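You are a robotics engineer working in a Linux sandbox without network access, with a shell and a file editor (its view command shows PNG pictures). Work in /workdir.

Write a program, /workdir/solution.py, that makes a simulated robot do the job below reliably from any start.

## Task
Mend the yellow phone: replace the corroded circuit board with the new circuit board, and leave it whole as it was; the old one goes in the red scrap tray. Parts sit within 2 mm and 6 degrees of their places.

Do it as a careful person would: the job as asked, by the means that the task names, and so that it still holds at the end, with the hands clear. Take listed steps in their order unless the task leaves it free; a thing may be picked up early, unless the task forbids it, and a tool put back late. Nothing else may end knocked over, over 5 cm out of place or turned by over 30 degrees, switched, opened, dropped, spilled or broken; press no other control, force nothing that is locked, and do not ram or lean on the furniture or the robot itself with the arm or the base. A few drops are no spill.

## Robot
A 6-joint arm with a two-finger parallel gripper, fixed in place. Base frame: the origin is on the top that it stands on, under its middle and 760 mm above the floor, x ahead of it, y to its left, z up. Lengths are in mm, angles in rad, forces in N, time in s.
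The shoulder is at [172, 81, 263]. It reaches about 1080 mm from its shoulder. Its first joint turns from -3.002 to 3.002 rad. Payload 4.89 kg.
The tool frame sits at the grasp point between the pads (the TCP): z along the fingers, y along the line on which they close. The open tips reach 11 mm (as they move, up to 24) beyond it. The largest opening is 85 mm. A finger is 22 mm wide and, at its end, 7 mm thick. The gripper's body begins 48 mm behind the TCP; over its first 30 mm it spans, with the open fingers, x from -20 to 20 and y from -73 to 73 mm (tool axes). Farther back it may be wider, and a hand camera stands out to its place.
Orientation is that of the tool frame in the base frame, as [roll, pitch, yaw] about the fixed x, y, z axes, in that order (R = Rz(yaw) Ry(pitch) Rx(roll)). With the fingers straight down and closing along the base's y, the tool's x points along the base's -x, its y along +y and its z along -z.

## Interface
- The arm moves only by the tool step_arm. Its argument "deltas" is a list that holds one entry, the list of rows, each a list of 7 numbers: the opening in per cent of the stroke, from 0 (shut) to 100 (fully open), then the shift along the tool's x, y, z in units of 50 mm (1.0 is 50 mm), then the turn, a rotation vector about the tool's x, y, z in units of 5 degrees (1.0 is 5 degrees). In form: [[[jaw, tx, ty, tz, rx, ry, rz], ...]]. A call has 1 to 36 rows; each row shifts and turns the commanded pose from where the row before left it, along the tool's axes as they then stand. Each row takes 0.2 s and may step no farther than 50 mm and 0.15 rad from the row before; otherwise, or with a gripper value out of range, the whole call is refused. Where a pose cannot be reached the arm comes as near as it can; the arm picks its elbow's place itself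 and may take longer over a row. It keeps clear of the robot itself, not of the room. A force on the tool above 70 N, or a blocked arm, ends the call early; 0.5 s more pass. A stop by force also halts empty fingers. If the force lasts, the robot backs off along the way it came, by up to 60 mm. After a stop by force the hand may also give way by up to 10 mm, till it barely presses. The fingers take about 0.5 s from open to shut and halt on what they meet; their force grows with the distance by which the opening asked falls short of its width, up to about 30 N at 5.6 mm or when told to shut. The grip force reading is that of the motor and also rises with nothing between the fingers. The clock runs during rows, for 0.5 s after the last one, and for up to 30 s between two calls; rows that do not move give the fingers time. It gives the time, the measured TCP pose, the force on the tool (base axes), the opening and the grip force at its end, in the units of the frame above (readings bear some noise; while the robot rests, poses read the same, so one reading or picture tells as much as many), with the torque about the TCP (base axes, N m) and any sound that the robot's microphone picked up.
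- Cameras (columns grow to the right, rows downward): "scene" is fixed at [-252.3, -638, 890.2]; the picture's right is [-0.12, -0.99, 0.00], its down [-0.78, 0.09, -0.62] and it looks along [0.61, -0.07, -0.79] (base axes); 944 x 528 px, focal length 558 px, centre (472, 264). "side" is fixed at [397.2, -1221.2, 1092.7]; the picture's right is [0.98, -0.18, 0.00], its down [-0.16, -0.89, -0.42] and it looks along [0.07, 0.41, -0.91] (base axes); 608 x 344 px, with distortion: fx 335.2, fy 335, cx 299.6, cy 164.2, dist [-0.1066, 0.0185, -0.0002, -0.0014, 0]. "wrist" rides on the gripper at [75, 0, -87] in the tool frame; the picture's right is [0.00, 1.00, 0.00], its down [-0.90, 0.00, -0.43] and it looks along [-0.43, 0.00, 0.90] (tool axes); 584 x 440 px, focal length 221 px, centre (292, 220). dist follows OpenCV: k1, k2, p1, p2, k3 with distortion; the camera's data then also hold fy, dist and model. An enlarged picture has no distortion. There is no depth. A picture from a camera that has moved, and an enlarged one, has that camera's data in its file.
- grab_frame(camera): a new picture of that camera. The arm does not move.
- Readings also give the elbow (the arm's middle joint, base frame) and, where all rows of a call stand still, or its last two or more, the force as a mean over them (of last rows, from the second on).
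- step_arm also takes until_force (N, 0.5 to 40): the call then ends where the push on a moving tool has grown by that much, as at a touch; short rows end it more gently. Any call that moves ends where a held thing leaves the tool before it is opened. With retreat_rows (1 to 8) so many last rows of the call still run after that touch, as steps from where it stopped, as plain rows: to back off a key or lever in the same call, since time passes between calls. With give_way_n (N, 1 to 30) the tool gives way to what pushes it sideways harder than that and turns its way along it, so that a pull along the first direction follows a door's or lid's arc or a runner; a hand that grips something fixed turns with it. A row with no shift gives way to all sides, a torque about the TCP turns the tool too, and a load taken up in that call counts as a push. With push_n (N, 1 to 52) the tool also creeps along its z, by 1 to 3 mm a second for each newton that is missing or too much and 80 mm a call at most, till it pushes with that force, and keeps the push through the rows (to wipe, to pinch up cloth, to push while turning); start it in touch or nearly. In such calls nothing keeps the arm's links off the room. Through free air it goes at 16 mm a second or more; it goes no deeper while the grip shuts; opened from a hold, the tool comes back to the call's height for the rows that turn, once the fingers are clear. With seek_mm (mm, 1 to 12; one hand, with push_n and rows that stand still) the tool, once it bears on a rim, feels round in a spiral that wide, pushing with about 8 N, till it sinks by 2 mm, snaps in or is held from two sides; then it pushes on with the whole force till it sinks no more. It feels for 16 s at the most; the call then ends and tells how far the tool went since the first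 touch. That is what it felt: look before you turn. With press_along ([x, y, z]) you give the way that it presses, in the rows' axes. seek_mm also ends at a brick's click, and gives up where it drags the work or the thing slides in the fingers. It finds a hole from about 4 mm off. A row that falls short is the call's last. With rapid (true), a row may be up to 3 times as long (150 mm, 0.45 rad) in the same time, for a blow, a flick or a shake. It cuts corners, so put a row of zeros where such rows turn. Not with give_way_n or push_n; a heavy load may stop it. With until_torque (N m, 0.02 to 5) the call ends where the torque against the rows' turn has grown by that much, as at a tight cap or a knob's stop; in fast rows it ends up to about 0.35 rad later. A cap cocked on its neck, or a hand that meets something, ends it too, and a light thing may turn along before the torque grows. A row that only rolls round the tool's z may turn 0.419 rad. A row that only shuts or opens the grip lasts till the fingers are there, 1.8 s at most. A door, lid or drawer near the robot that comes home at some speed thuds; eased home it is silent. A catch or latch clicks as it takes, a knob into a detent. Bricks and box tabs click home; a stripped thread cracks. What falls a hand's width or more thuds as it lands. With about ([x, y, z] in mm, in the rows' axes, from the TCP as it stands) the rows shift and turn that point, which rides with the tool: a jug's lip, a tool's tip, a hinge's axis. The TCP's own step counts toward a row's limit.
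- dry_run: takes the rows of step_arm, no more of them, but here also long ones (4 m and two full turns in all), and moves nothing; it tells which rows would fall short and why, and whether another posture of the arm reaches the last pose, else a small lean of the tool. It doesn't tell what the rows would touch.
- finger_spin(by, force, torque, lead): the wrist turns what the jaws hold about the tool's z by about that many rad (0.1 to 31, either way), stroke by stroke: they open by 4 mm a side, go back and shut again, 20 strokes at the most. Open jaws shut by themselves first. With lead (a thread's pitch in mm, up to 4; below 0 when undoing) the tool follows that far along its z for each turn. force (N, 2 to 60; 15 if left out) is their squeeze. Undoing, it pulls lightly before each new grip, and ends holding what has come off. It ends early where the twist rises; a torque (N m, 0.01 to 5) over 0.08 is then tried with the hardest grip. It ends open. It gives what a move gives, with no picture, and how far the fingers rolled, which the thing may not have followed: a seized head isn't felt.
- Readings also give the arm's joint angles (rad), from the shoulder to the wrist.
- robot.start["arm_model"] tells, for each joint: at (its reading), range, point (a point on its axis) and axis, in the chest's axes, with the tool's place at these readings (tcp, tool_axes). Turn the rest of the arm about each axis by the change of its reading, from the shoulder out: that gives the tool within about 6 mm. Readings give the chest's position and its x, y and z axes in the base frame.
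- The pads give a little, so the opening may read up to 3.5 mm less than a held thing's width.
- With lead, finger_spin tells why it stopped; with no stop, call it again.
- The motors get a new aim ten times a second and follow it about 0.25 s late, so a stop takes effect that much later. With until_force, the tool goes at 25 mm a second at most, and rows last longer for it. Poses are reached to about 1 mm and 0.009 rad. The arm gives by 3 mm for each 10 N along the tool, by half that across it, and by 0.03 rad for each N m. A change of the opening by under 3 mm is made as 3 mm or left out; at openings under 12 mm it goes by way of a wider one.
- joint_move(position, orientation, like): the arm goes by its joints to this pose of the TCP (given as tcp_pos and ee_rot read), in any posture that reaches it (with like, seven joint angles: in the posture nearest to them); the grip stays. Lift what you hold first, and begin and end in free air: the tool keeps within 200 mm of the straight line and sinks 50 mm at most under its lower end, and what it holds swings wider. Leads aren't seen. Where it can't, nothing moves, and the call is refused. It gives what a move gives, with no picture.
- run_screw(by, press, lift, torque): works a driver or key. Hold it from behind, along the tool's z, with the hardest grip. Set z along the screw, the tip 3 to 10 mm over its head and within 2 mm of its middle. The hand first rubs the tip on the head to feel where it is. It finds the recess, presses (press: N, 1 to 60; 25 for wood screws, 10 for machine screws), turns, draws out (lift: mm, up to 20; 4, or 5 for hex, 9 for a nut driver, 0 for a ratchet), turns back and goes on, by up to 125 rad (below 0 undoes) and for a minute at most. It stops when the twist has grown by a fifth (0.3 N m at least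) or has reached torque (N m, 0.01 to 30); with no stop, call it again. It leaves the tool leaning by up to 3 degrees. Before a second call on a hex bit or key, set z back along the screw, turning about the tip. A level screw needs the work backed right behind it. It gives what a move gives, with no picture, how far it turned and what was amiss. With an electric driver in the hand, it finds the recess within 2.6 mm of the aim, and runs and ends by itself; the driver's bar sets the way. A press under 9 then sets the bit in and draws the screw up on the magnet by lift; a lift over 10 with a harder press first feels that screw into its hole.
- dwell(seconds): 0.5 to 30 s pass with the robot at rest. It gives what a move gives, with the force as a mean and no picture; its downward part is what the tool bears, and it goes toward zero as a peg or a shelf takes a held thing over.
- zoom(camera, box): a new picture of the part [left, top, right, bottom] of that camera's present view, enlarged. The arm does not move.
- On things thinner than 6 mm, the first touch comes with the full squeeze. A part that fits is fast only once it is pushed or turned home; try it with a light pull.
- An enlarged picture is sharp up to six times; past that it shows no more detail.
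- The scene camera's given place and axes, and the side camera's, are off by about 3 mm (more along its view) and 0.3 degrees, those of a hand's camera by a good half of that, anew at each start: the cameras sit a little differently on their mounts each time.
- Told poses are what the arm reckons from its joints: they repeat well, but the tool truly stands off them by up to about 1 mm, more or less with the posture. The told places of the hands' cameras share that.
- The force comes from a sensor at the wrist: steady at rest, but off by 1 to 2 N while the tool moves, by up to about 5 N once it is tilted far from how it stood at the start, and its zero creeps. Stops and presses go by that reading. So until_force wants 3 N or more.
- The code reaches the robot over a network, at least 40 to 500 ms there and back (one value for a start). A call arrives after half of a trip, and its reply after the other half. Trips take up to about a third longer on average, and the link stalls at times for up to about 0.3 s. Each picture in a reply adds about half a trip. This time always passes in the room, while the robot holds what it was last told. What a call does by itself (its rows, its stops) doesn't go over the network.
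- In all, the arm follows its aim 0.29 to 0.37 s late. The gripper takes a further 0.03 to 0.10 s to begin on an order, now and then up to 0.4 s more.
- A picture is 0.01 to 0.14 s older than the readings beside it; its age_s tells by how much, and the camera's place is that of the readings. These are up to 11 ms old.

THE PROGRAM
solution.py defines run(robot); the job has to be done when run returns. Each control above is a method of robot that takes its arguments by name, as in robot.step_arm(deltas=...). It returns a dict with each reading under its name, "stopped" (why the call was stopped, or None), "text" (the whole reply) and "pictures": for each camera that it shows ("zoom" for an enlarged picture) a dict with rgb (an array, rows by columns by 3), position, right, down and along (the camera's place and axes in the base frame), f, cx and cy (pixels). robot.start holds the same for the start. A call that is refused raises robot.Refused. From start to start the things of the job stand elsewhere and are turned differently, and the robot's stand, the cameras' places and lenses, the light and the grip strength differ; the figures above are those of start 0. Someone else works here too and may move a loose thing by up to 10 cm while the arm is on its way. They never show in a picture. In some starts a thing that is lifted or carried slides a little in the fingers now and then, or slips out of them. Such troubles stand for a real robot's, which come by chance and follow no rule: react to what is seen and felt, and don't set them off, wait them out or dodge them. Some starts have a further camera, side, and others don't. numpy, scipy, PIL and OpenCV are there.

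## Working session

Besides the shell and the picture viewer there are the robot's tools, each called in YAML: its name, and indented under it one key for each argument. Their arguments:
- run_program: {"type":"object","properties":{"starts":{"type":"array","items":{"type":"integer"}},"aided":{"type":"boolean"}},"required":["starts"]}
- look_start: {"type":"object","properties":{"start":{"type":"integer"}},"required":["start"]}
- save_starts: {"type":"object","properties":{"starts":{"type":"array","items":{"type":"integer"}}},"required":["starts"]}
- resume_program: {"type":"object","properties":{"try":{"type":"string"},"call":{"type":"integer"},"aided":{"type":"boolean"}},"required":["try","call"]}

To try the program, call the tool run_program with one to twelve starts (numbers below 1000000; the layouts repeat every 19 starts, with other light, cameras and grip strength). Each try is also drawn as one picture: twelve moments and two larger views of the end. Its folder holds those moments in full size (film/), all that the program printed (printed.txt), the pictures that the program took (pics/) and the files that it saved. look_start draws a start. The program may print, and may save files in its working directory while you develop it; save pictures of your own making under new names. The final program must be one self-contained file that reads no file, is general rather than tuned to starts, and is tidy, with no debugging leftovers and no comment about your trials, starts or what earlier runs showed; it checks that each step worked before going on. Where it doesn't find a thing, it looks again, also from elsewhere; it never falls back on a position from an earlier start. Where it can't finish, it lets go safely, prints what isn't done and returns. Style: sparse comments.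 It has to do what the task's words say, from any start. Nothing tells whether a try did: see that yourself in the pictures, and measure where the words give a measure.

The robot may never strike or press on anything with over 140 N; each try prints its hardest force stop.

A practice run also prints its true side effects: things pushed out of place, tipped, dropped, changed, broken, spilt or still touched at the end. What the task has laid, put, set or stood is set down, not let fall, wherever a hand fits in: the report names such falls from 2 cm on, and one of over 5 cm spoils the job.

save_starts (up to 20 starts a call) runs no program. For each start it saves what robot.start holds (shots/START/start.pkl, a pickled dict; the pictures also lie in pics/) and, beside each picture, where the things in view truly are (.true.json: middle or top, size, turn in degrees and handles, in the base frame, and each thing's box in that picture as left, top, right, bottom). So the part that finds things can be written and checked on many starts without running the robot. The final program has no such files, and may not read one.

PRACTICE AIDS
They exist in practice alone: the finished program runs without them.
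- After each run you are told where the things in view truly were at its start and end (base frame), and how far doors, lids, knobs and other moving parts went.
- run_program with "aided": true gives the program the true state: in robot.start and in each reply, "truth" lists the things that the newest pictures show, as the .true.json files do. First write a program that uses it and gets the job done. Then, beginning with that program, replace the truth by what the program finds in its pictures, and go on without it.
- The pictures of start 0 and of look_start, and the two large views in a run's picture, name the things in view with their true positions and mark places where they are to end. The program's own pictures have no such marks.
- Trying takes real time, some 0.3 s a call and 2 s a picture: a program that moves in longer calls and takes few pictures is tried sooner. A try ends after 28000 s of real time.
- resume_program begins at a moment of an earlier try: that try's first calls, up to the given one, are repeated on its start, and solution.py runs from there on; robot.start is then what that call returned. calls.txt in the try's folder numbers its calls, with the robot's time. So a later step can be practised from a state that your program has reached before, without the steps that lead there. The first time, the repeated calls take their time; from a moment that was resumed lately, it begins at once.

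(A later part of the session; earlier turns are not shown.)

```bash
cd /workdir; cat solution.py; cat dev/base.py; cat dev/lm.py dev/mont.py
```

```text
import numpy as np, cv2, pickle
from scipy.spatial.transform import Rotation as Rot

def Rof(r): return Rot.from_euler('xyz', r['ee_rot']).as_matrix()
def down(yaw):
    c,s=np.cos(yaw),np.sin(yaw)
    return np.array([[c,s,0],[s,-c,0],[0,0,-1.]])
def proj(p,X):
    d=np.asarray(X,float)-p['position']
    z=d@p['along']
    return np.stack([p['cx']+p['f']*(d@p['right'])/z,p['cy']+p['f']*(d@p['down'])/z],-1)
class Arm:
    def __init__(s,robot):
        s.robot=robot; s.r=robot.start
        s.p=np.array(s.r['tcp_pos'],float); s.R=Rof(s.r); s.jaw=100.
    def rows(s,p,R,step=45.,turn=.14,n=None):
        rv=Rot.from_matrix(s.R.T@R).as_rotvec()
        n=n or max(1,int(np.ceil(max(np.linalg.norm(p-s.p)/step,np.linalg.norm(rv)/turn))))
        out=[]
        for i in range(n):
            Ri=s.R@Rot.from_rotvec(rv*i/n).as_matrix()
            out.append([s.jaw,*(Ri.T@(p-s.p)/n/50),*(rv/n/np.radians(5))])
        s.p=np.array(p,float); s.R=R
        return out
    def call(s,rows,**k):
        for i in range(0,len(rows),36):
            s.r=s.robot.step_arm(deltas=[[[float(v) for v in r] for r in rows[i:i+36]]],**k)
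            if s.r['stopped']: break
        r=s.r
        print('>',r['t'],'cmd',np.round(s.p,1),'at',r['tcp_pos'],r['ee_rot'],'F',r['wrist_force'],'w',r['width'],r['gripper_force'],r['stopped'],{k:v for k,v in r.items() if k not in KNOWN})
        return s.r
    def go(s,p,R=None,step=45.,**k):
        return s.call(s.rows(np.array(p,float),s.R if R is None else R,step),**k)

KNOWN={'stopped','text','t','tcp_pos','ee_rot','wrist_force','wrist_torque','width','gripper_force','joint angles','elbow',"joints allow a turn about the tool's z of",'chest position','chest axes','truth','pictures'}
def reach(w): return 10.55+np.sqrt(57.5**2-(37-(85-w)/2)**2)-44
def fine(a,p,R=None,tol=.45,n=4):
    p=np.array(p,float); a.go(p,R)
    for k in range(n):
        e=p-np.array(a.r['tcp_pos'])
        if np.abs(e).max()<tol: break
        a.p=p-e*.8; a.go(p)
def zoom_on(robot,a,pts,cam='wrist'):
    Rt=Rof(a.r); pos=np.array(a.r['tcp_pos'])+Rt@[75,0,-87]
    p=dict(position=pos,right=Rt@[0,1,0],down=Rt@[-.9024,0,-.431],along=Rt@[-.431,0,.9024],f=220.9,cx=292,cy=220)
    uv=proj(p,pts); lo=np.maximum(uv.min(0),0); hi=np.minimum(uv.max(0),[584,440])
    return robot.zoom(camera=cam,box=[int(lo[0]),int(lo[1]),int(hi[0]),int(hi[1])])
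def boxpts(c,h): return np.array([[c[0]+i*h[0],c[1]+j*h[1],c[2]] for i in(-1,1) for j in(-1,1)])
def run(robot):
    a=Arm(robot)
    seen={}; log=[]
    def tr(r,tag):
        for t in r.get('truth',[]):
            if any(k in t['name'] for k in('board','camera','battery pack','louds','shell','red scrap')):
                t={k:v for k,v in t.items() if k not in('box','size')}
                if seen.get(t['name'])!=t: print('   T',t)
                seen[t['name']]=t
        log.append((tag,{k:v for k,v in r.items()}))
    def shots(tag,c,h,yaws=(np.pi/2,np.pi,-np.pi/2),subs=()):
        a.jaw=100
        for yaw in yaws:
            R=down(yaw)
            a.go(np.array([c[0],c[1],max(c[2]+35,75)])-R[:,0]*(50 if yaw!=np.pi else 10),R)
            tr(zoom_on(robot,a,boxpts(c,h)),tag)
            for cc,hh in subs: tr(zoom_on(robot,a,boxpts(cc,hh)),tag+'_sub')
        if len(yaws)>1: a.go(a.p,down(np.pi))
        a.go(a.p,down(np.pi/2))
    def move(tag,xy,w,tip,foot,to,h,drop=8):
        a.jaw=(w+9)/.85
        z=tip+reach(w)
        a.go([*xy,z+25])
        fine(a,[*xy,z])
        a.jaw=max(0,(w-8)/.85)
        a.call([[a.jaw,0,0,0,0,0,0]]*3)
        tr(zoom_on(robot,a,boxpts((*xy,foot+4),h)),tag+'_grip')
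        tr(robot.zoom(camera='scene',box=[400,180,556,268]),tag+'_scene')
        a.go(a.p+[0,0,8],step=1)
        tr(zoom_on(robot,a,boxpts((*xy,foot+12),h)),tag+'_held')
        a.go(a.p+[0,0,10])
        a.go([*to,a.p[2]])
        a.go([*to,z-foot+drop+3],step=15)
        a.go([*to,z-foot+drop-3],step=1,until_force=4)
        a.p=np.array(a.r['tcp_pos'])
        a.jaw=(w+8)/.85
        a.call([[a.jaw,0,0,0,0,0,0]]*2)
        a.go([*to,80])
    a.go([630,-20,150],down(np.pi/2))
    P=(630,-20,45)
    subs=(((630,-57,45),(32,28)),((630,22,45),(32,28)))
    shots('shell',P,(45,80))
    move('shell',(630,-20),58,38,36,(520,35),(36,70))
    shots('open',P,(34,68),subs=subs)
    move('battery',(630,-11),45,42.5,41,(520,-80),(32,38))
    move('speaker',(630,28),51,42.5,40.3,(730,60),(34,24))
    move('cover',(630,-57),51,42.5,40.3,(730,-80),(34,30))
    shots('old',P,(34,68),subs=subs)
    move('block',(630,-67),12,42.3,40.3,(730,0),(15,15))
    move('old',(630,-20),51,37.3,38.5,(830,-20),(34,68),12)
    shots('chassis',P,(34,68),subs=subs)
    shots('speaker',(730,60,14),(32,20))
    shots('block',(730,0,14),(12,12))
    shots('cover',(730,-80,14),(32,28))
    shots('battery',(520,-80,14),(30,36))
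    shots('new',(425,-20,17),(32,66),subs=(((425,-57,17),(32,28)),((425,22,17),(32,28))))
    shots('tray',(830,-20,25),(80,100),yaws=(np.pi/2,))
    pickle.dump(log,open('log.pkl','wb'))
import numpy as np, cv2, pickle
from scipy.spatial.transform import Rotation as Rot

def Rof(r): return Rot.from_euler('xyz', r['ee_rot']).as_matrix()
def down(yaw):
    c,s=np.cos(yaw),np.sin(yaw)
    return np.array([[c,s,0],[s,-c,0],[0,0,-1.]])
def proj(p,X):
    d=np.asarray(X,float)-p['position']
    z=d@p['along']
    return np.stack([p['cx']+p['f']*(d@p['right'])/z,p['cy']+p['f']*(d@p['down'])/z],-1)
class Arm:
    def __init__(s,robot):
        s.robot=robot; s.r=robot.start
        s.p=np.array(s.r['tcp_pos'],float); s.R=Rof(s.r); s.jaw=100.
    def rows(s,p,R,step=45.,turn=.14,n=None):
        rv=Rot.from_matrix(s.R.T@R).as_rotvec()
        n=n or max(1,int(np.ceil(max(np.linalg.norm(p-s.p)/step,np.linalg.norm(rv)/turn))))
        out=[]
        for i in range(n):
            Ri=s.R@Rot.from_rotvec(rv*i/n).as_matrix()
            out.append([s.jaw,*(Ri.T@(p-s.p)/n/50),*(rv/n/np.radians(5))])
        s.p=np.array(p,float); s.R=R
        return out
    def call(s,rows,**k):
        for i in range(0,len(rows),36):
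            s.r=s.robot.step_arm(deltas=[[[float(v) for v in r] for r in rows[i:i+36]]],**k)
            if s.r['stopped']: break
        r=s.r
        print('>',r['t'],'cmd',np.round(s.p,1),'at',r['tcp_pos'],r['ee_rot'],'F',r['wrist_force'],'w',r['width'],r['gripper_force'],r['stopped'],{k:v for k,v in r.items() if k not in KNOWN})
        return s.r
    def go(s,p,R=None,step=45.,**k):
        return s.call(s.rows(np.array(p,float),s.R if R is None else R,step),**k)

KNOWN={'stopped','text','t','tcp_pos','ee_rot','wrist_force','wrist_torque','width','gripper_force','joint angles','elbow',"joints allow a turn about the tool's z of",'chest position','chest axes','truth','pictures'}
def reach(w): return 10.55+np.sqrt(57.5**2-(37-(85-w)/2)**2)-44
def fine(a,p,R=None,tol=.45,n=4):
    p=np.array(p,float); a.go(p,R)
    for k in range(n):
        e=p-np.array(a.r['tcp_pos'])
        if np.abs(e).max()<tol: break
        a.p=p-e*.8; a.go(p)
def zoom_on(robot,a,pts,cam='wrist'):
    Rt=Rof(a.r); pos=np.array(a.r['tcp_pos'])+Rt@[75,0,-87]
    p=dict(position=pos,right=Rt@[0,1,0],down=Rt@[-.9024,0,-.431],along=Rt@[-.431,0,.9024],f=220.9,cx=292,cy=220)
    uv=proj(p,pts); lo=np.maximum(uv.min(0),0); hi=np.minimum(uv.max(0),[584,440])
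    return robot.zoom(camera=cam,box=[int(lo[0]),int(lo[1]),int(hi[0]),int(hi[1])])
def boxpts(c,h): return np.array([[c[0]+i*h[0],c[1]+j*h[1],c[2]] for i in(-1,1) for j in(-1,1)])
import sys,pickle,cv2,numpy as np
# lm.py log cols idx...
L=pickle.load(open(sys.argv[1],'rb')); cols=int(sys.argv[2])
ims=[]
for i in map(int,sys.argv[3:]):
    t,r=L[i]; im=list(r['pictures'].values())[0]['rgb'][:,:,::-1].copy()
    im=cv2.resize(im,(584,int(im.shape[0]*584/im.shape[1])))
    cv2.putText(im,f'{i} {t}',(4,14),0,.5,(0,255,255),1); ims.append(im)
H=max(i.shape[0] for i in ims); W=584
M=np.zeros((H*((len(ims)+cols-1)//cols),W*cols,3),np.uint8)
for k,i in enumerate(ims): M[(k//cols)*H:(k//cols)*H+i.shape[0],(k%cols)*W:(k%cols)*W+i.shape[1]]=i
cv2.imwrite('/tmp/m.png',M)
import sys,cv2,numpy as np
# mont.py cols out files...
cols=int(sys.argv[1]); out=sys.argv[2]
ims=[cv2.imread(f) for f in sys.argv[3:]]
H=max(i.shape[0] for i in ims); W=max(i.shape[1] for i in ims)
M=np.zeros((H*((len(ims)+cols-1)//cols),W*cols,3),np.uint8)
for k,(i,f) in enumerate(zip(ims,sys.argv[3:])):
    i=i.copy(); cv2.putText(i,f.split('/')[-1][:-4],(4,14),0,.5,(0,255,255),1)
    M[(k//cols)*H:(k//cols)*H+i.shape[0],(k%cols)*W:(k%cols)*W+i.shape[1]]=i
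cv2.imwrite(out,M)
```

```bash
cd /workdir; python dev/lm.py runs/006_start1/log.pkl 3 0 6 24 39 48 51 54 60 69; ls runs/006_start1; cat runs/006_start1/printed.txt | cut -c1-230 | head -70
```

```text
calls.txt
film
film.png
log.pkl
pics
printed.txt
solution.py
> 3.5 cmd [630. -20. 150.] at [629.8, -20.3, 149.5] [-3.14, -0.003, 1.571] F [0.4, 0.2, 0.5] w 85.2 0.1 None {}
> 4.9 cmd [630. -70.  80.] at [629.6, -70.0, 80.1] [-3.14, -0.002, 1.571] F [0.1, -0.8, 0.9] w 85.2 0.0 None {}
   T {'name': 'new circuit board', 'centre': [425.0, -20.0, 17.0], 'yaw': 180.0, 'tilt': 0, 'foot_top_z': [15.0, 18.0]}
   T {'name': 'phone shell', 'centre': [630.0, -20.0, 43.0], 'yaw': 180.0, 'tilt': 0, 'foot_top_z': [36.0, 50.0]}
   T {'name': 'red scrap tray', 'top': [830.0, -20.0, 12.0], 'yaw': 180.0}
> 8.9 cmd [640. -20.  80.] at [639.3, -19.9, 80.0] [-3.14, -0.002, 3.142] F [0.1, -1.6, 1.0] w 85.2 0.0 None {}
> 12.8 cmd [630.  30.  80.] at [629.5, 29.8, 80.1] [3.14, -0.003, -1.567] F [0.5, -0.5, 0.4] w 85.2 0.1 None {}
> 16.8 cmd [630.  30.  80.] at [629.5, 29.7, 80.0] [-3.138, -0.002, 3.14] F [0.1, -0.2, 0.5] w 85.2 0.0 None {}
> 20.3 cmd [630.  30.  80.] at [629.5, 29.8, 79.7] [-3.14, 0.003, 1.569] F [0.3, -0.8, 0.4] w 85.2 0.0 None {}
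> 21.7 cmd [630. -20.  82.] at [629.6, -20.0, 81.8] [3.141, 0.0, 1.569] F [0.5, 0.6, 1.1] w 67.2 0.1 None {}
> 23.0 cmd [630. -20.  57.] at [629.6, -19.8, 57.3] [-3.14, 0.002, 1.569] F [0.0, -1.2, 1.1] w 67.2 0.2 None {}
> 24.8 cmd [630. -20.  57.] at [629.5, -19.8, 57.3] [3.141, 0.002, 1.569] F [0.2, -0.8, 0.8] w 58.1 32.5 None {'mean force': [0.24, -0.99, 0.98]}
> 28.6 cmd [630. -20.  65.] at [629.5, -19.9, 65.1] [3.141, 0.002, 1.569] F [0.8, -0.4, 0.3] w 58.1 32.6 None {'heard': 'pop'}
   T {'name': 'phone shell', 'centre': [630.0, -20.0, 50.0], 'yaw': 180.0, 'tilt': 0, 'foot_top_z': [43.0, 57.0]}
> 30.4 cmd [630. -20.  75.] at [629.3, -19.6, 75.1] [3.141, 0.002, 1.569] F [0.0, -0.5, -0.9] w 58.1 31.9 None {}
> 31.9 cmd [520.  35.  75.] at [519.6, 34.9, 75.2] [3.141, 0.002, 1.569] F [0.7, -1.1, -0.1] w 58.1 31.9 None {}
> 33.6 cmd [520.  35.  32.] at [519.8, 34.9, 32.4] [3.141, 0.002, 1.569] F [0.5, -0.6, 0.5] w 58.1 31.9 None {}
> 35.6 cmd [520.  35.  26.] at [520.0, 34.9, 29.8] [3.141, 0.002, 1.569] F [0.3, -0.8, 0.5] w 58.1 32.0 stopped in row 6: the force on the tool changed by as much as was asked; the commanded pose now lies on the row's line, as far
> 37.3 cmd [520.   34.9  29.8] at [519.9, 34.9, 29.8] [3.141, 0.002, 1.569] F [0.5, -0.6, 0.7] w 66.0 0.1 None {'mean force': [0.49, -0.66, 0.61]}
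> 38.7 cmd [520.  35.  80.] at [519.9, 34.9, 80.1] [3.14, 0.002, 1.569] F [0.2, -0.8, 0.3] w 66.0 0.0 None {}
> 40.5 cmd [630. -70.  80.] at [629.1, -70.4, 79.6] [-3.14, -0.002, 1.569] F [-0.1, -0.6, 0.9] w 85.2 0.1 None {}
   T {'name': 'camera block', 'centre': [630.0, -67.0, 43.0], 'yaw': 180.0, 'tilt': 0, 'foot_top_z': [40.0, 47.0]}
   T {'name': 'battery pack', 'centre': [630.0, -11.0, 44.0], 'yaw': 180.0, 'tilt': 0, 'foot_top_z': [41.0, 47.0]}
   T {'name': 'camera cover', 'centre': [630.0, -57.0, 44.0], 'yaw': 180.0, 'tilt': 0, 'foot_top_z': [40.0, 48.0]}
   T {'name': 'loudspeaker', 'centre': [630.0, 26.0, 44.0], 'yaw': 180.0, 'tilt': 0, 'foot_top_z': [40.0, 48.0]}
   T {'name': 'phone shell', 'centre': [520.0, 35.0, 15.0], 'yaw': 180.0, 'tilt': 0, 'foot_top_z': [8.0, 22.0]}
   T {'name': 'corroded circuit board', 'centre': [630.0, -20.0, 40.0], 'yaw': 180.0, 'tilt': 0, 'foot_top_z': [39.0, 42.0]}
> 45.6 cmd [640. -20.  80.] at [639.4, -20.0, 79.7] [-3.14, 0.0, 3.14] F [0.4, -0.2, 0.5] w 85.2 0.0 None {}
> 50.9 cmd [630.  30.  80.] at [629.3, 30.2, 79.8] [3.142, -0.002, -1.571] F [0.4, -0.6, -0.2] w 85.2 0.1 None {}
> 56.1 cmd [630.  30.  80.] at [629.4, 30.2, 79.5] [-3.138, -0.002, 3.141] F [0.4, -0.7, -0.3] w 85.2 0.1 None {}
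> 59.5 cmd [630.  30.  80.] at [629.5, 30.3, 79.3] [-3.14, -0.002, 1.569] F [0.9, -1.0, 0.9] w 85.2 0.0 None {}
> 61.5 cmd [630. -11.  89.] at [629.5, -10.8, 88.3] [-3.14, -0.002, 1.573] F [0.5, 0.5, 0.5] w 54.0 0.0 None {}
> 62.8 cmd [630. -11.  64.] at [629.3, -10.8, 63.8] [-3.138, -0.002, 1.571] F [0.9, -0.6, 1.2] w 54.0 0.0 None {}
> 64.1 cmd [630. -11.  64.] at [629.7, -11.4, 63.5] [-3.14, -0.002, 1.571] F [0.6, -0.6, 0.6] w 54.0 0.1 None {}
> 65.2 cmd [630. -11.  64.] at [630.7, -11.0, 64.7] [-3.14, -0.002, 1.571] F [0.6, -0.4, 1.0] w 54.0 0.1 None {}
> 66.5 cmd [630. -11.  64.] at [629.1, -10.6, 63.6] [-3.14, -0.002, 1.571] F [0.8, -0.5, 1.1] w 54.0 0.0 None {}
> 67.7 cmd [630. -11.  64.] at [630.5, -10.9, 63.8] [-3.14, -0.002, 1.571] F [0.7, 0.0, 1.1] w 54.0 0.0 None {}
> 70.2 cmd [630. -11.  64.] at [630.1, -10.8, 63.9] [-3.138, -0.002, 1.571] F [0.4, -0.1, 1.6] w 44.9 31.6 None {'mean force': [-0.07, -0.12, 1.68]}
   T {'name': 'battery pack', 'centre': [631.0, -11.0, 44.0], 'yaw': 180.0, 'tilt': 0, 'foot_top_z': [41.0, 47.0]}
   T {'name': 'corroded circuit board', 'centre': [630.0, -20.0, 40.0], 'yaw': 180.0, 'tilt': 0, 'foot_top_z': [38.0, 42.0]}
> 74.1 cmd [630. -11.  72.] at [630.2, -11.1, 72.1] [-3.138, -0.002, 1.571] F [0.6, -0.9, 0.1] w 44.9 32.4 None {}
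   T {'name': 'battery pack', 'centre': [631.0, -11.0, 53.0], 'yaw': 180.0, 'tilt': 0, 'foot_top_z': [50.0, 56.0]}
   T {'name': 'corroded circuit board', 'centre': [630.0, -20.0, 40.0], 'yaw': 180.0, 'tilt': 0, 'foot_top_z': [39.0, 42.0]}
> 75.9 cmd [630. -11.  82.] at [630.2, -10.8, 81.8] [-3.14, -0.002, 1.571] F [0.7, -0.4, -0.1] w 44.9 32.8 None {}
> 77.6 cmd [520. -80.  82.] at [519.9, -80.0, 81.8] [-3.138, -0.004, 1.571] F [0.4, -1.2, 0.0] w 44.9 31.9 None {}
> 79.5 cmd [520. -80.  34.] at [520.4, -79.9, 34.3] [-3.14, -0.002, 1.571] F [1.1, 0.2, -0.7] w 44.9 32.2 None {}
> 81.6 cmd [520. -80.  28.] at [520.3, -79.7, 30.4] [-3.138, -0.002, 1.571] F [0.7, -1.0, 0.7] w 44.9 32.1 stopped in row 6: the force on the tool changed by as much as was asked; the commanded pose now lies on the row's line, as 
> 83.3 cmd [520.3 -79.7  30.4] at [520.3, -79.7, 30.4] [-3.138, -0.002, 1.571] F [0.7, -1.2, 0.2] w 54.0 0.0 None {'mean force': [0.74, -1.13, 0.23]}
> 84.7 cmd [520. -80.  80.] at [519.9, -79.8, 79.7] [-3.141, -0.002, 1.571] F [0.9, -0.5, 0.7] w 54.0 0.0 None {}
> 86.7 cmd [630.  28.  88.] at [630.0, 27.8, 87.8] [-3.141, 0.0, 1.571] F [-0.1, -0.5, 1.0] w 60.0 0.0 None {}
> 87.9 cmd [630.  28.  63.] at [629.8, 27.8, 63.0] [-3.141, -0.002, 1.571] F [0.4, -0.2, 0.5] w 60.0 0.0 None {}
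> 89.8 cmd [630.  28.  63.] at [629.9, 28.1, 62.8] [-3.141, -0.002, 1.571] F [0.6, 0.2, 0.8] w 50.9 32.6 None {'mean force': [0.72, 0.19, 0.63], 'heard': 'pop'}
   T {'name': 'loudspeaker', 'centre': [630.0, 26.0, 44.0], 'yaw': 180.0, 'tilt': 0, 'foot_top_z': [40.0, 47.0]}
   T {'name': 'corroded circuit board', 'centre': [630.0, -20.0, 40.0], 'yaw': 180.0, 'tilt': 0, 'foot_top_z': [38.0, 42.0]}
   T {'name': 'battery pack', 'centre': [521.0, -80.0, 11.0], 'yaw': 180.0, 'tilt': 0, 'foot_top_z': [8.0, 14.0]}
   T {'name': 'camera cover', 'centre': [630.0, -57.0, 44.0], 'yaw': -180.0, 'tilt': 0, 'foot_top_z': [40.0, 48.0]}
> 93.7 cmd [630.  28.  71.] at [630.3, 27.1, 70.9] [-3.141, -0.002, 1.571] F [0.0, 0.0, 0.2] w 50.9 32.2 None {}
   T {'name': 'loudspeaker', 'centre': [631.0, 25.0, 52.0], 'yaw': 180.0, 'tilt': 0, 'foot_top_z': [48.0, 55.0]}
   T {'name': 'corroded circuit board', 'centre': [630.0, -20.0, 40.0], 'yaw': 180.0, 'tilt': 0, 'foot_top_z': [39.0, 42.0]}
> 95.4 cmd [630.  28.  81.] at [629.9, 27.7, 81.0] [-3.141, -0.002, 1.571] F [0.6, -0.5, 1.0] w 50.9 32.5 None {}
> 97.0 cmd [730.  60.  81.] at [730.0, 59.8, 80.5] [-3.14, -0.002, 1.571] F [0.4, -0.2, 1.0] w 50.9 32.8 None {}
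> 98.9 cmd [730.   60.   33.7] at [730.2, 59.8, 33.9] [-3.141, -0.002, 1.571] F [0.6, -0.7, 0.4] w 50.9 32.1 None {}
> 101.1 cmd [730.   60.   27.7] at [730.0, 59.6, 30.8] [-3.141, 0.0, 1.571] F [0.8, -0.3, 1.0] w 50.9 32.8 stopped in row 6: the force on the tool changed by as much as was asked; the commanded pose now lies on the row's line, as 
> 102.8 cmd [730.   59.6  30.8] at [730.0, 59.6, 30.8] [-3.141, -0.002, 1.571] F [0.7, 0.0, 1.1] w 59.3 0.1 None {'mean force': [0.65, -0.14, 0.89]}
> 104.3 cmd [730.  60.  80.] at [729.7, 60.4, 79.9] [-3.141, 0.0, 1.571] F [1.5, 0.6, -0.1] w 59.3 0.0 None {}
> 106.2 cmd [630. -57.  88.] at [629.8, -56.2, 88.1] [3.14, -0.003, 1.571] F [1.1, -1.5, 0.2] w 59.3 0.1 None {}
> 107.5 cmd [630. -57.  63.] at [630.0, -56.7, 63.1] [-3.14, -0.002, 1.571] F [0.1, -0.8, -0.1] w 59.3 0.1 None {}
> 110.0 cmd [630. -57.  63.] at [629.6, -56.7, 62.6] [-3.14, -0.002, 1.571] F [0.8, -0.6, 0.7] w 50.9 32.4 None {'mean force': [0.02, -0.9, 0.62]}
   T {'name': 'camera cover', 'centre': [630.0, -57.0, 44.0], 'yaw': 180.0, 'tilt': 0, 'foot_top_z': [40.0, 48.0]}
   T {'name': 'loudspeaker', 'centre': [730.0, 57.0, 12.0], 'yaw': 180.0, 'tilt': 0, 'foot_top_z': [8.0, 15.0]}
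```

View /workdir/start0/pics/000_scene.png

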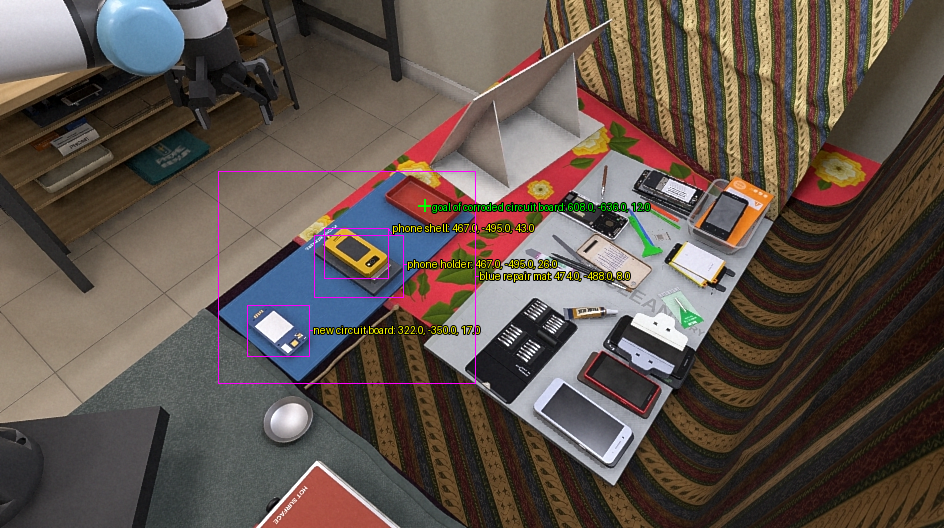

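View /tmp/m.png

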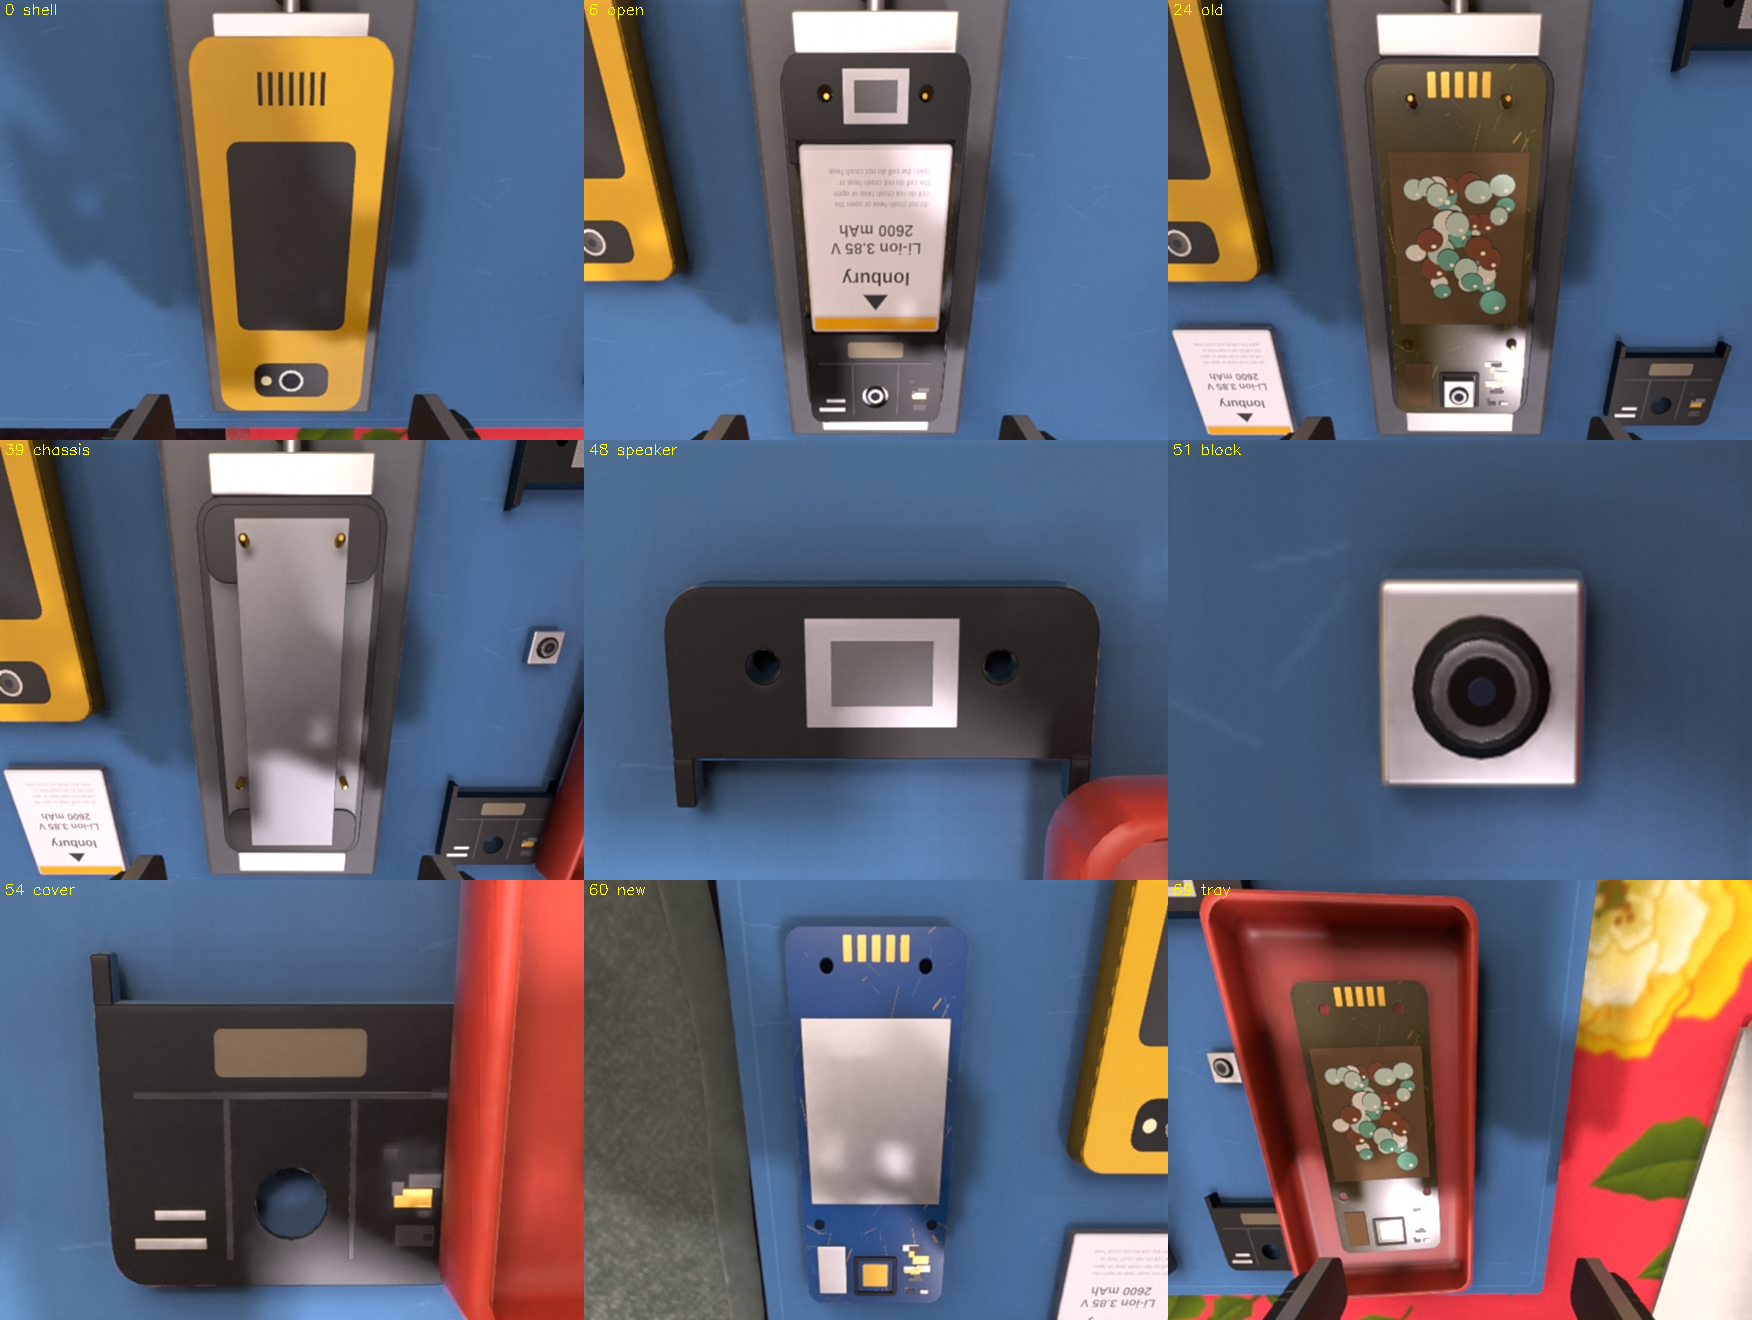

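```bash
cd /workdir; python - <<'E'
import pickle
L=pickle.load(open('runs/006_start1/log.pkl','rb'))
print([(i,t) for i,(t,r) in enumerate(L) if 'held' in t or 'grip' in t])
E
python dev/lm.py runs/006_start1/log.pkl 3 5 17 20 23 35 38; sed -n 70,200p runs/006_start1/printed.txt | cut -c1-200 | grep -v "^   T" | head -40
```

```text
[(3, 'shell_grip'), (5, 'shell_held'), (15, 'battery_grip'), (17, 'battery_held'), (18, 'speaker_grip'), (20, 'speaker_held'), (21, 'cover_grip'), (23, 'cover_held'), (33, 'block_grip'), (35, 'block_held'), (36, 'old_grip'), (38, 'old_held')]
> 113.8 cmd [630. -57.  71.] at [629.7, -56.5, 71.2] [-3.14, -0.002, 1.571] F [1.0, -0.4, -0.2] w 50.9 32.6 None {'heard': 'pop'}
> 115.7 cmd [630. -57.  81.] at [629.4, -56.4, 80.7] [-3.14, -0.002, 1.571] F [0.6, -0.7, -0.1] w 50.9 32.7 None {}
> 117.3 cmd [730. -80.  81.] at [729.6, -79.1, 80.5] [-3.14, -0.002, 1.571] F [1.0, -0.8, 0.9] w 50.9 32.5 None {}
> 119.2 cmd [730.  -80.   33.7] at [729.7, -79.6, 34.0] [-3.14, -0.002, 1.571] F [0.3, -0.1, 0.5] w 50.9 32.2 None {}
> 121.3 cmd [730.  -80.   27.7] at [729.5, -79.9, 30.3] [-3.14, -0.002, 1.571] F [-0.4, -0.1, 2.3] w 50.9 32.2 stopped in row 6: the force on the tool changed by as much as was asked; the commanded po
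> 122.9 cmd [729.5 -79.9  30.3] at [729.5, -79.9, 30.3] [-3.14, -0.002, 1.571] F [-0.1, -0.3, 1.4] w 59.3 0.1 None {'mean force': [-0.28, -0.01, 1.44]}
> 124.3 cmd [730. -80.  80.] at [729.7, -79.5, 80.0] [-3.141, -0.002, 1.571] F [1.2, -0.4, 0.3] w 59.3 0.2 None {}
> 126.0 cmd [630. -70.  80.] at [630.1, -70.1, 80.5] [3.14, -0.002, 1.571] F [0.4, 0.4, 0.8] w 85.2 0.0 None {}
> 131.0 cmd [640. -20.  80.] at [640.0, -19.9, 80.6] [-3.138, -0.001, 3.138] F [0.7, -0.5, 0.5] w 85.2 0.1 None {}
> 136.2 cmd [630.  30.  80.] at [630.5, 30.3, 80.0] [3.138, 0.002, -1.571] F [1.2, 0.0, 0.3] w 85.2 0.0 None {}
> 141.2 cmd [630.  30.  80.] at [630.3, 30.2, 80.4] [-3.141, 0.002, 3.138] F [0.3, -1.2, 0.2] w 85.2 0.1 None {}
> 144.6 cmd [630.  30.  80.] at [630.4, 30.3, 80.2] [3.142, 0.0, 1.571] F [0.2, -0.8, 0.3] w 85.2 0.1 None {}
> 146.2 cmd [630.  -67.   91.3] at [630.1, -67.0, 91.1] [3.142, -0.002, 1.571] F [0.8, 0.1, 0.7] w 20.9 0.1 None {}
> 147.5 cmd [630.  -67.   66.3] at [630.2, -66.7, 66.4] [3.142, 0.0, 1.571] F [0.5, -0.1, 1.1] w 20.9 0.0 None {}
> 149.3 cmd [630.  -67.   66.3] at [630.1, -66.7, 66.3] [3.142, 0.0, 1.571] F [0.3, -0.7, 1.0] w 12.0 24.2 None {'mean force': [0.38, -0.4, 0.92]}
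> 153.2 cmd [630.  -67.   74.3] at [630.1, -66.8, 74.1] [3.142, 0.0, 1.571] F [0.4, 0.5, 0.3] w 12.0 24.1 None {}
> 155.0 cmd [630.  -67.   84.3] at [630.1, -66.6, 84.4] [3.14, 0.0, 1.571] F [1.2, -0.6, 0.0] w 12.0 24.8 None {}
> 156.6 cmd [730.    0.   84.3] at [729.8, -0.0, 84.7] [3.142, 0.002, 1.571] F [0.5, -1.2, 0.3] w 12.0 24.4 None {}
> 158.4 cmd [730.   0.  37.] at [730.5, 0.3, 37.3] [3.14, 0.002, 1.571] F [0.7, -0.7, 0.3] w 12.0 24.5 None {}
> 160.6 cmd [730.   0.  31.] at [730.6, 0.5, 34.1] [3.14, 0.002, 1.571] F [1.3, -0.1, 0.4] w 12.0 24.4 stopped in row 6: the force on the tool changed by as much as was asked; the commanded pose now l
> 162.2 cmd [7.306e+02 5.000e-01 3.410e+01] at [730.7, 0.5, 34.1] [3.14, 0.002, 1.571] F [1.2, 0.2, 0.1] w 19.9 0.1 None {'mean force': [1.1, -0.24, 0.15]}
> 163.7 cmd [730.   0.  80.] at [729.4, 0.0, 80.0] [3.14, 0.002, 1.571] F [0.6, 0.1, 0.6] w 19.9 0.1 None {}
> 165.3 cmd [630.  -20.   82.8] at [629.1, -20.2, 82.9] [3.138, 0.0, 1.571] F [0.3, 0.2, -0.2] w 60.0 0.0 None {}
> 166.6 cmd [630.  -20.   57.8] at [629.9, -20.3, 57.3] [3.141, 0.001, 1.571] F [-0.3, -0.3, 0.4] w 60.0 0.0 None {}
> 167.8 cmd [630.  -20.   57.8] at [630.0, -20.2, 58.5] [3.14, 0.001, 1.571] F [0.0, -0.5, 0.0] w 60.0 0.1 None {}
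> 169.1 cmd [630.  -20.   57.8] at [630.1, -20.2, 58.3] [3.14, 0.001, 1.571] F [-0.1, -0.4, 0.0] w 60.0 0.0 None {}
> 170.3 cmd [630.  -20.   57.8] at [629.9, -20.3, 57.0] [3.14, 0.001, 1.571] F [0.2, -0.1, 0.0] w 60.0 0.0 None {}
> 171.5 cmd [630.  -20.   57.8] at [629.5, -19.5, 57.9] [3.14, 0.001, 1.571] F [0.3, -0.6, 0.3] w 60.0 0.0 None {}
> 173.3 cmd [630.  -20.   57.8] at [629.6, -19.7, 57.9] [3.14, 0.0, 1.571] F [0.7, -0.4, 0.3] w 51.1 32.1 None {'mean force': [0.2, -0.38, 0.46]}
> 177.0 cmd [630.  -20.   65.8] at [629.4, -19.6, 65.4] [3.14, 0.0, 1.571] F [0.0, -0.1, 0.0] w 51.1 32.1 None {}
> 178.9 cmd [630.  -20.   75.8] at [629.3, -19.4, 75.5] [3.14, 0.0, 1.571] F [0.5, -0.7, -0.5] w 51.1 32.0 None {}
> 180.9 cmd [830.  -20.   75.8] at [829.7, -19.7, 75.3] [3.14, 0.0, 1.571] F [0.0, -0.7, -0.4] w 51.1 32.5 None {}
> 182.6 cmd [830.  -20.   34.3] at [830.1, -19.8, 34.0] [3.14, 0.0, 1.571] F [0.7, -0.1, 0.4] w 51.1 32.2 None {}
> 184.7 cmd [830.  -20.   28.3] at [830.0, -19.7, 32.8] [3.141, 0.0, 1.571] F [0.9, -0.6, 1.3] w 51.1 32.3 stopped in row 6: the force on the tool changed by as much as was asked; the commanded pose n
> 186.3 cmd [830.  -19.7  32.8] at [830.0, -19.7, 32.5] [3.141, 0.0, 1.571] F [1.0, 0.0, 0.0] w 58.8 0.0 None {'mean force': [0.95, -0.23, 0.25]}
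> 187.7 cmd [830. -20.  80.] at [829.8, -19.7, 79.7] [3.14, 0.0, 1.571] F [0.1, -0.2, -0.7] w 58.8 0.1 None {}
> 189.8 cmd [630. -70.  80.] at [629.6, -69.5, 79.9] [3.138, 0.0, 1.571] F [0.1, -0.6, 0.9] w 85.2 0.2 None {}
> 195.0 cmd [640. -20.  80.] at [640.2, -20.1, 79.7] [-3.139, 0.0, 3.138] F [0.2, -0.6, 0.1] w 85.2 0.0 None {}
> 200.1 cmd [630.  30.  80.] at [629.8, 30.4, 80.1] [3.14, -0.002, -1.571] F [0.3, -0.4, 0.2] w 85.2 0.1 None {}
> 205.2 cmd [630.  30.  80.] at [629.8, 30.4, 79.8] [-3.138, -0.002, 3.14] F [0.2, -0.5, 0.8] w 85.2 0.0 None {}
```

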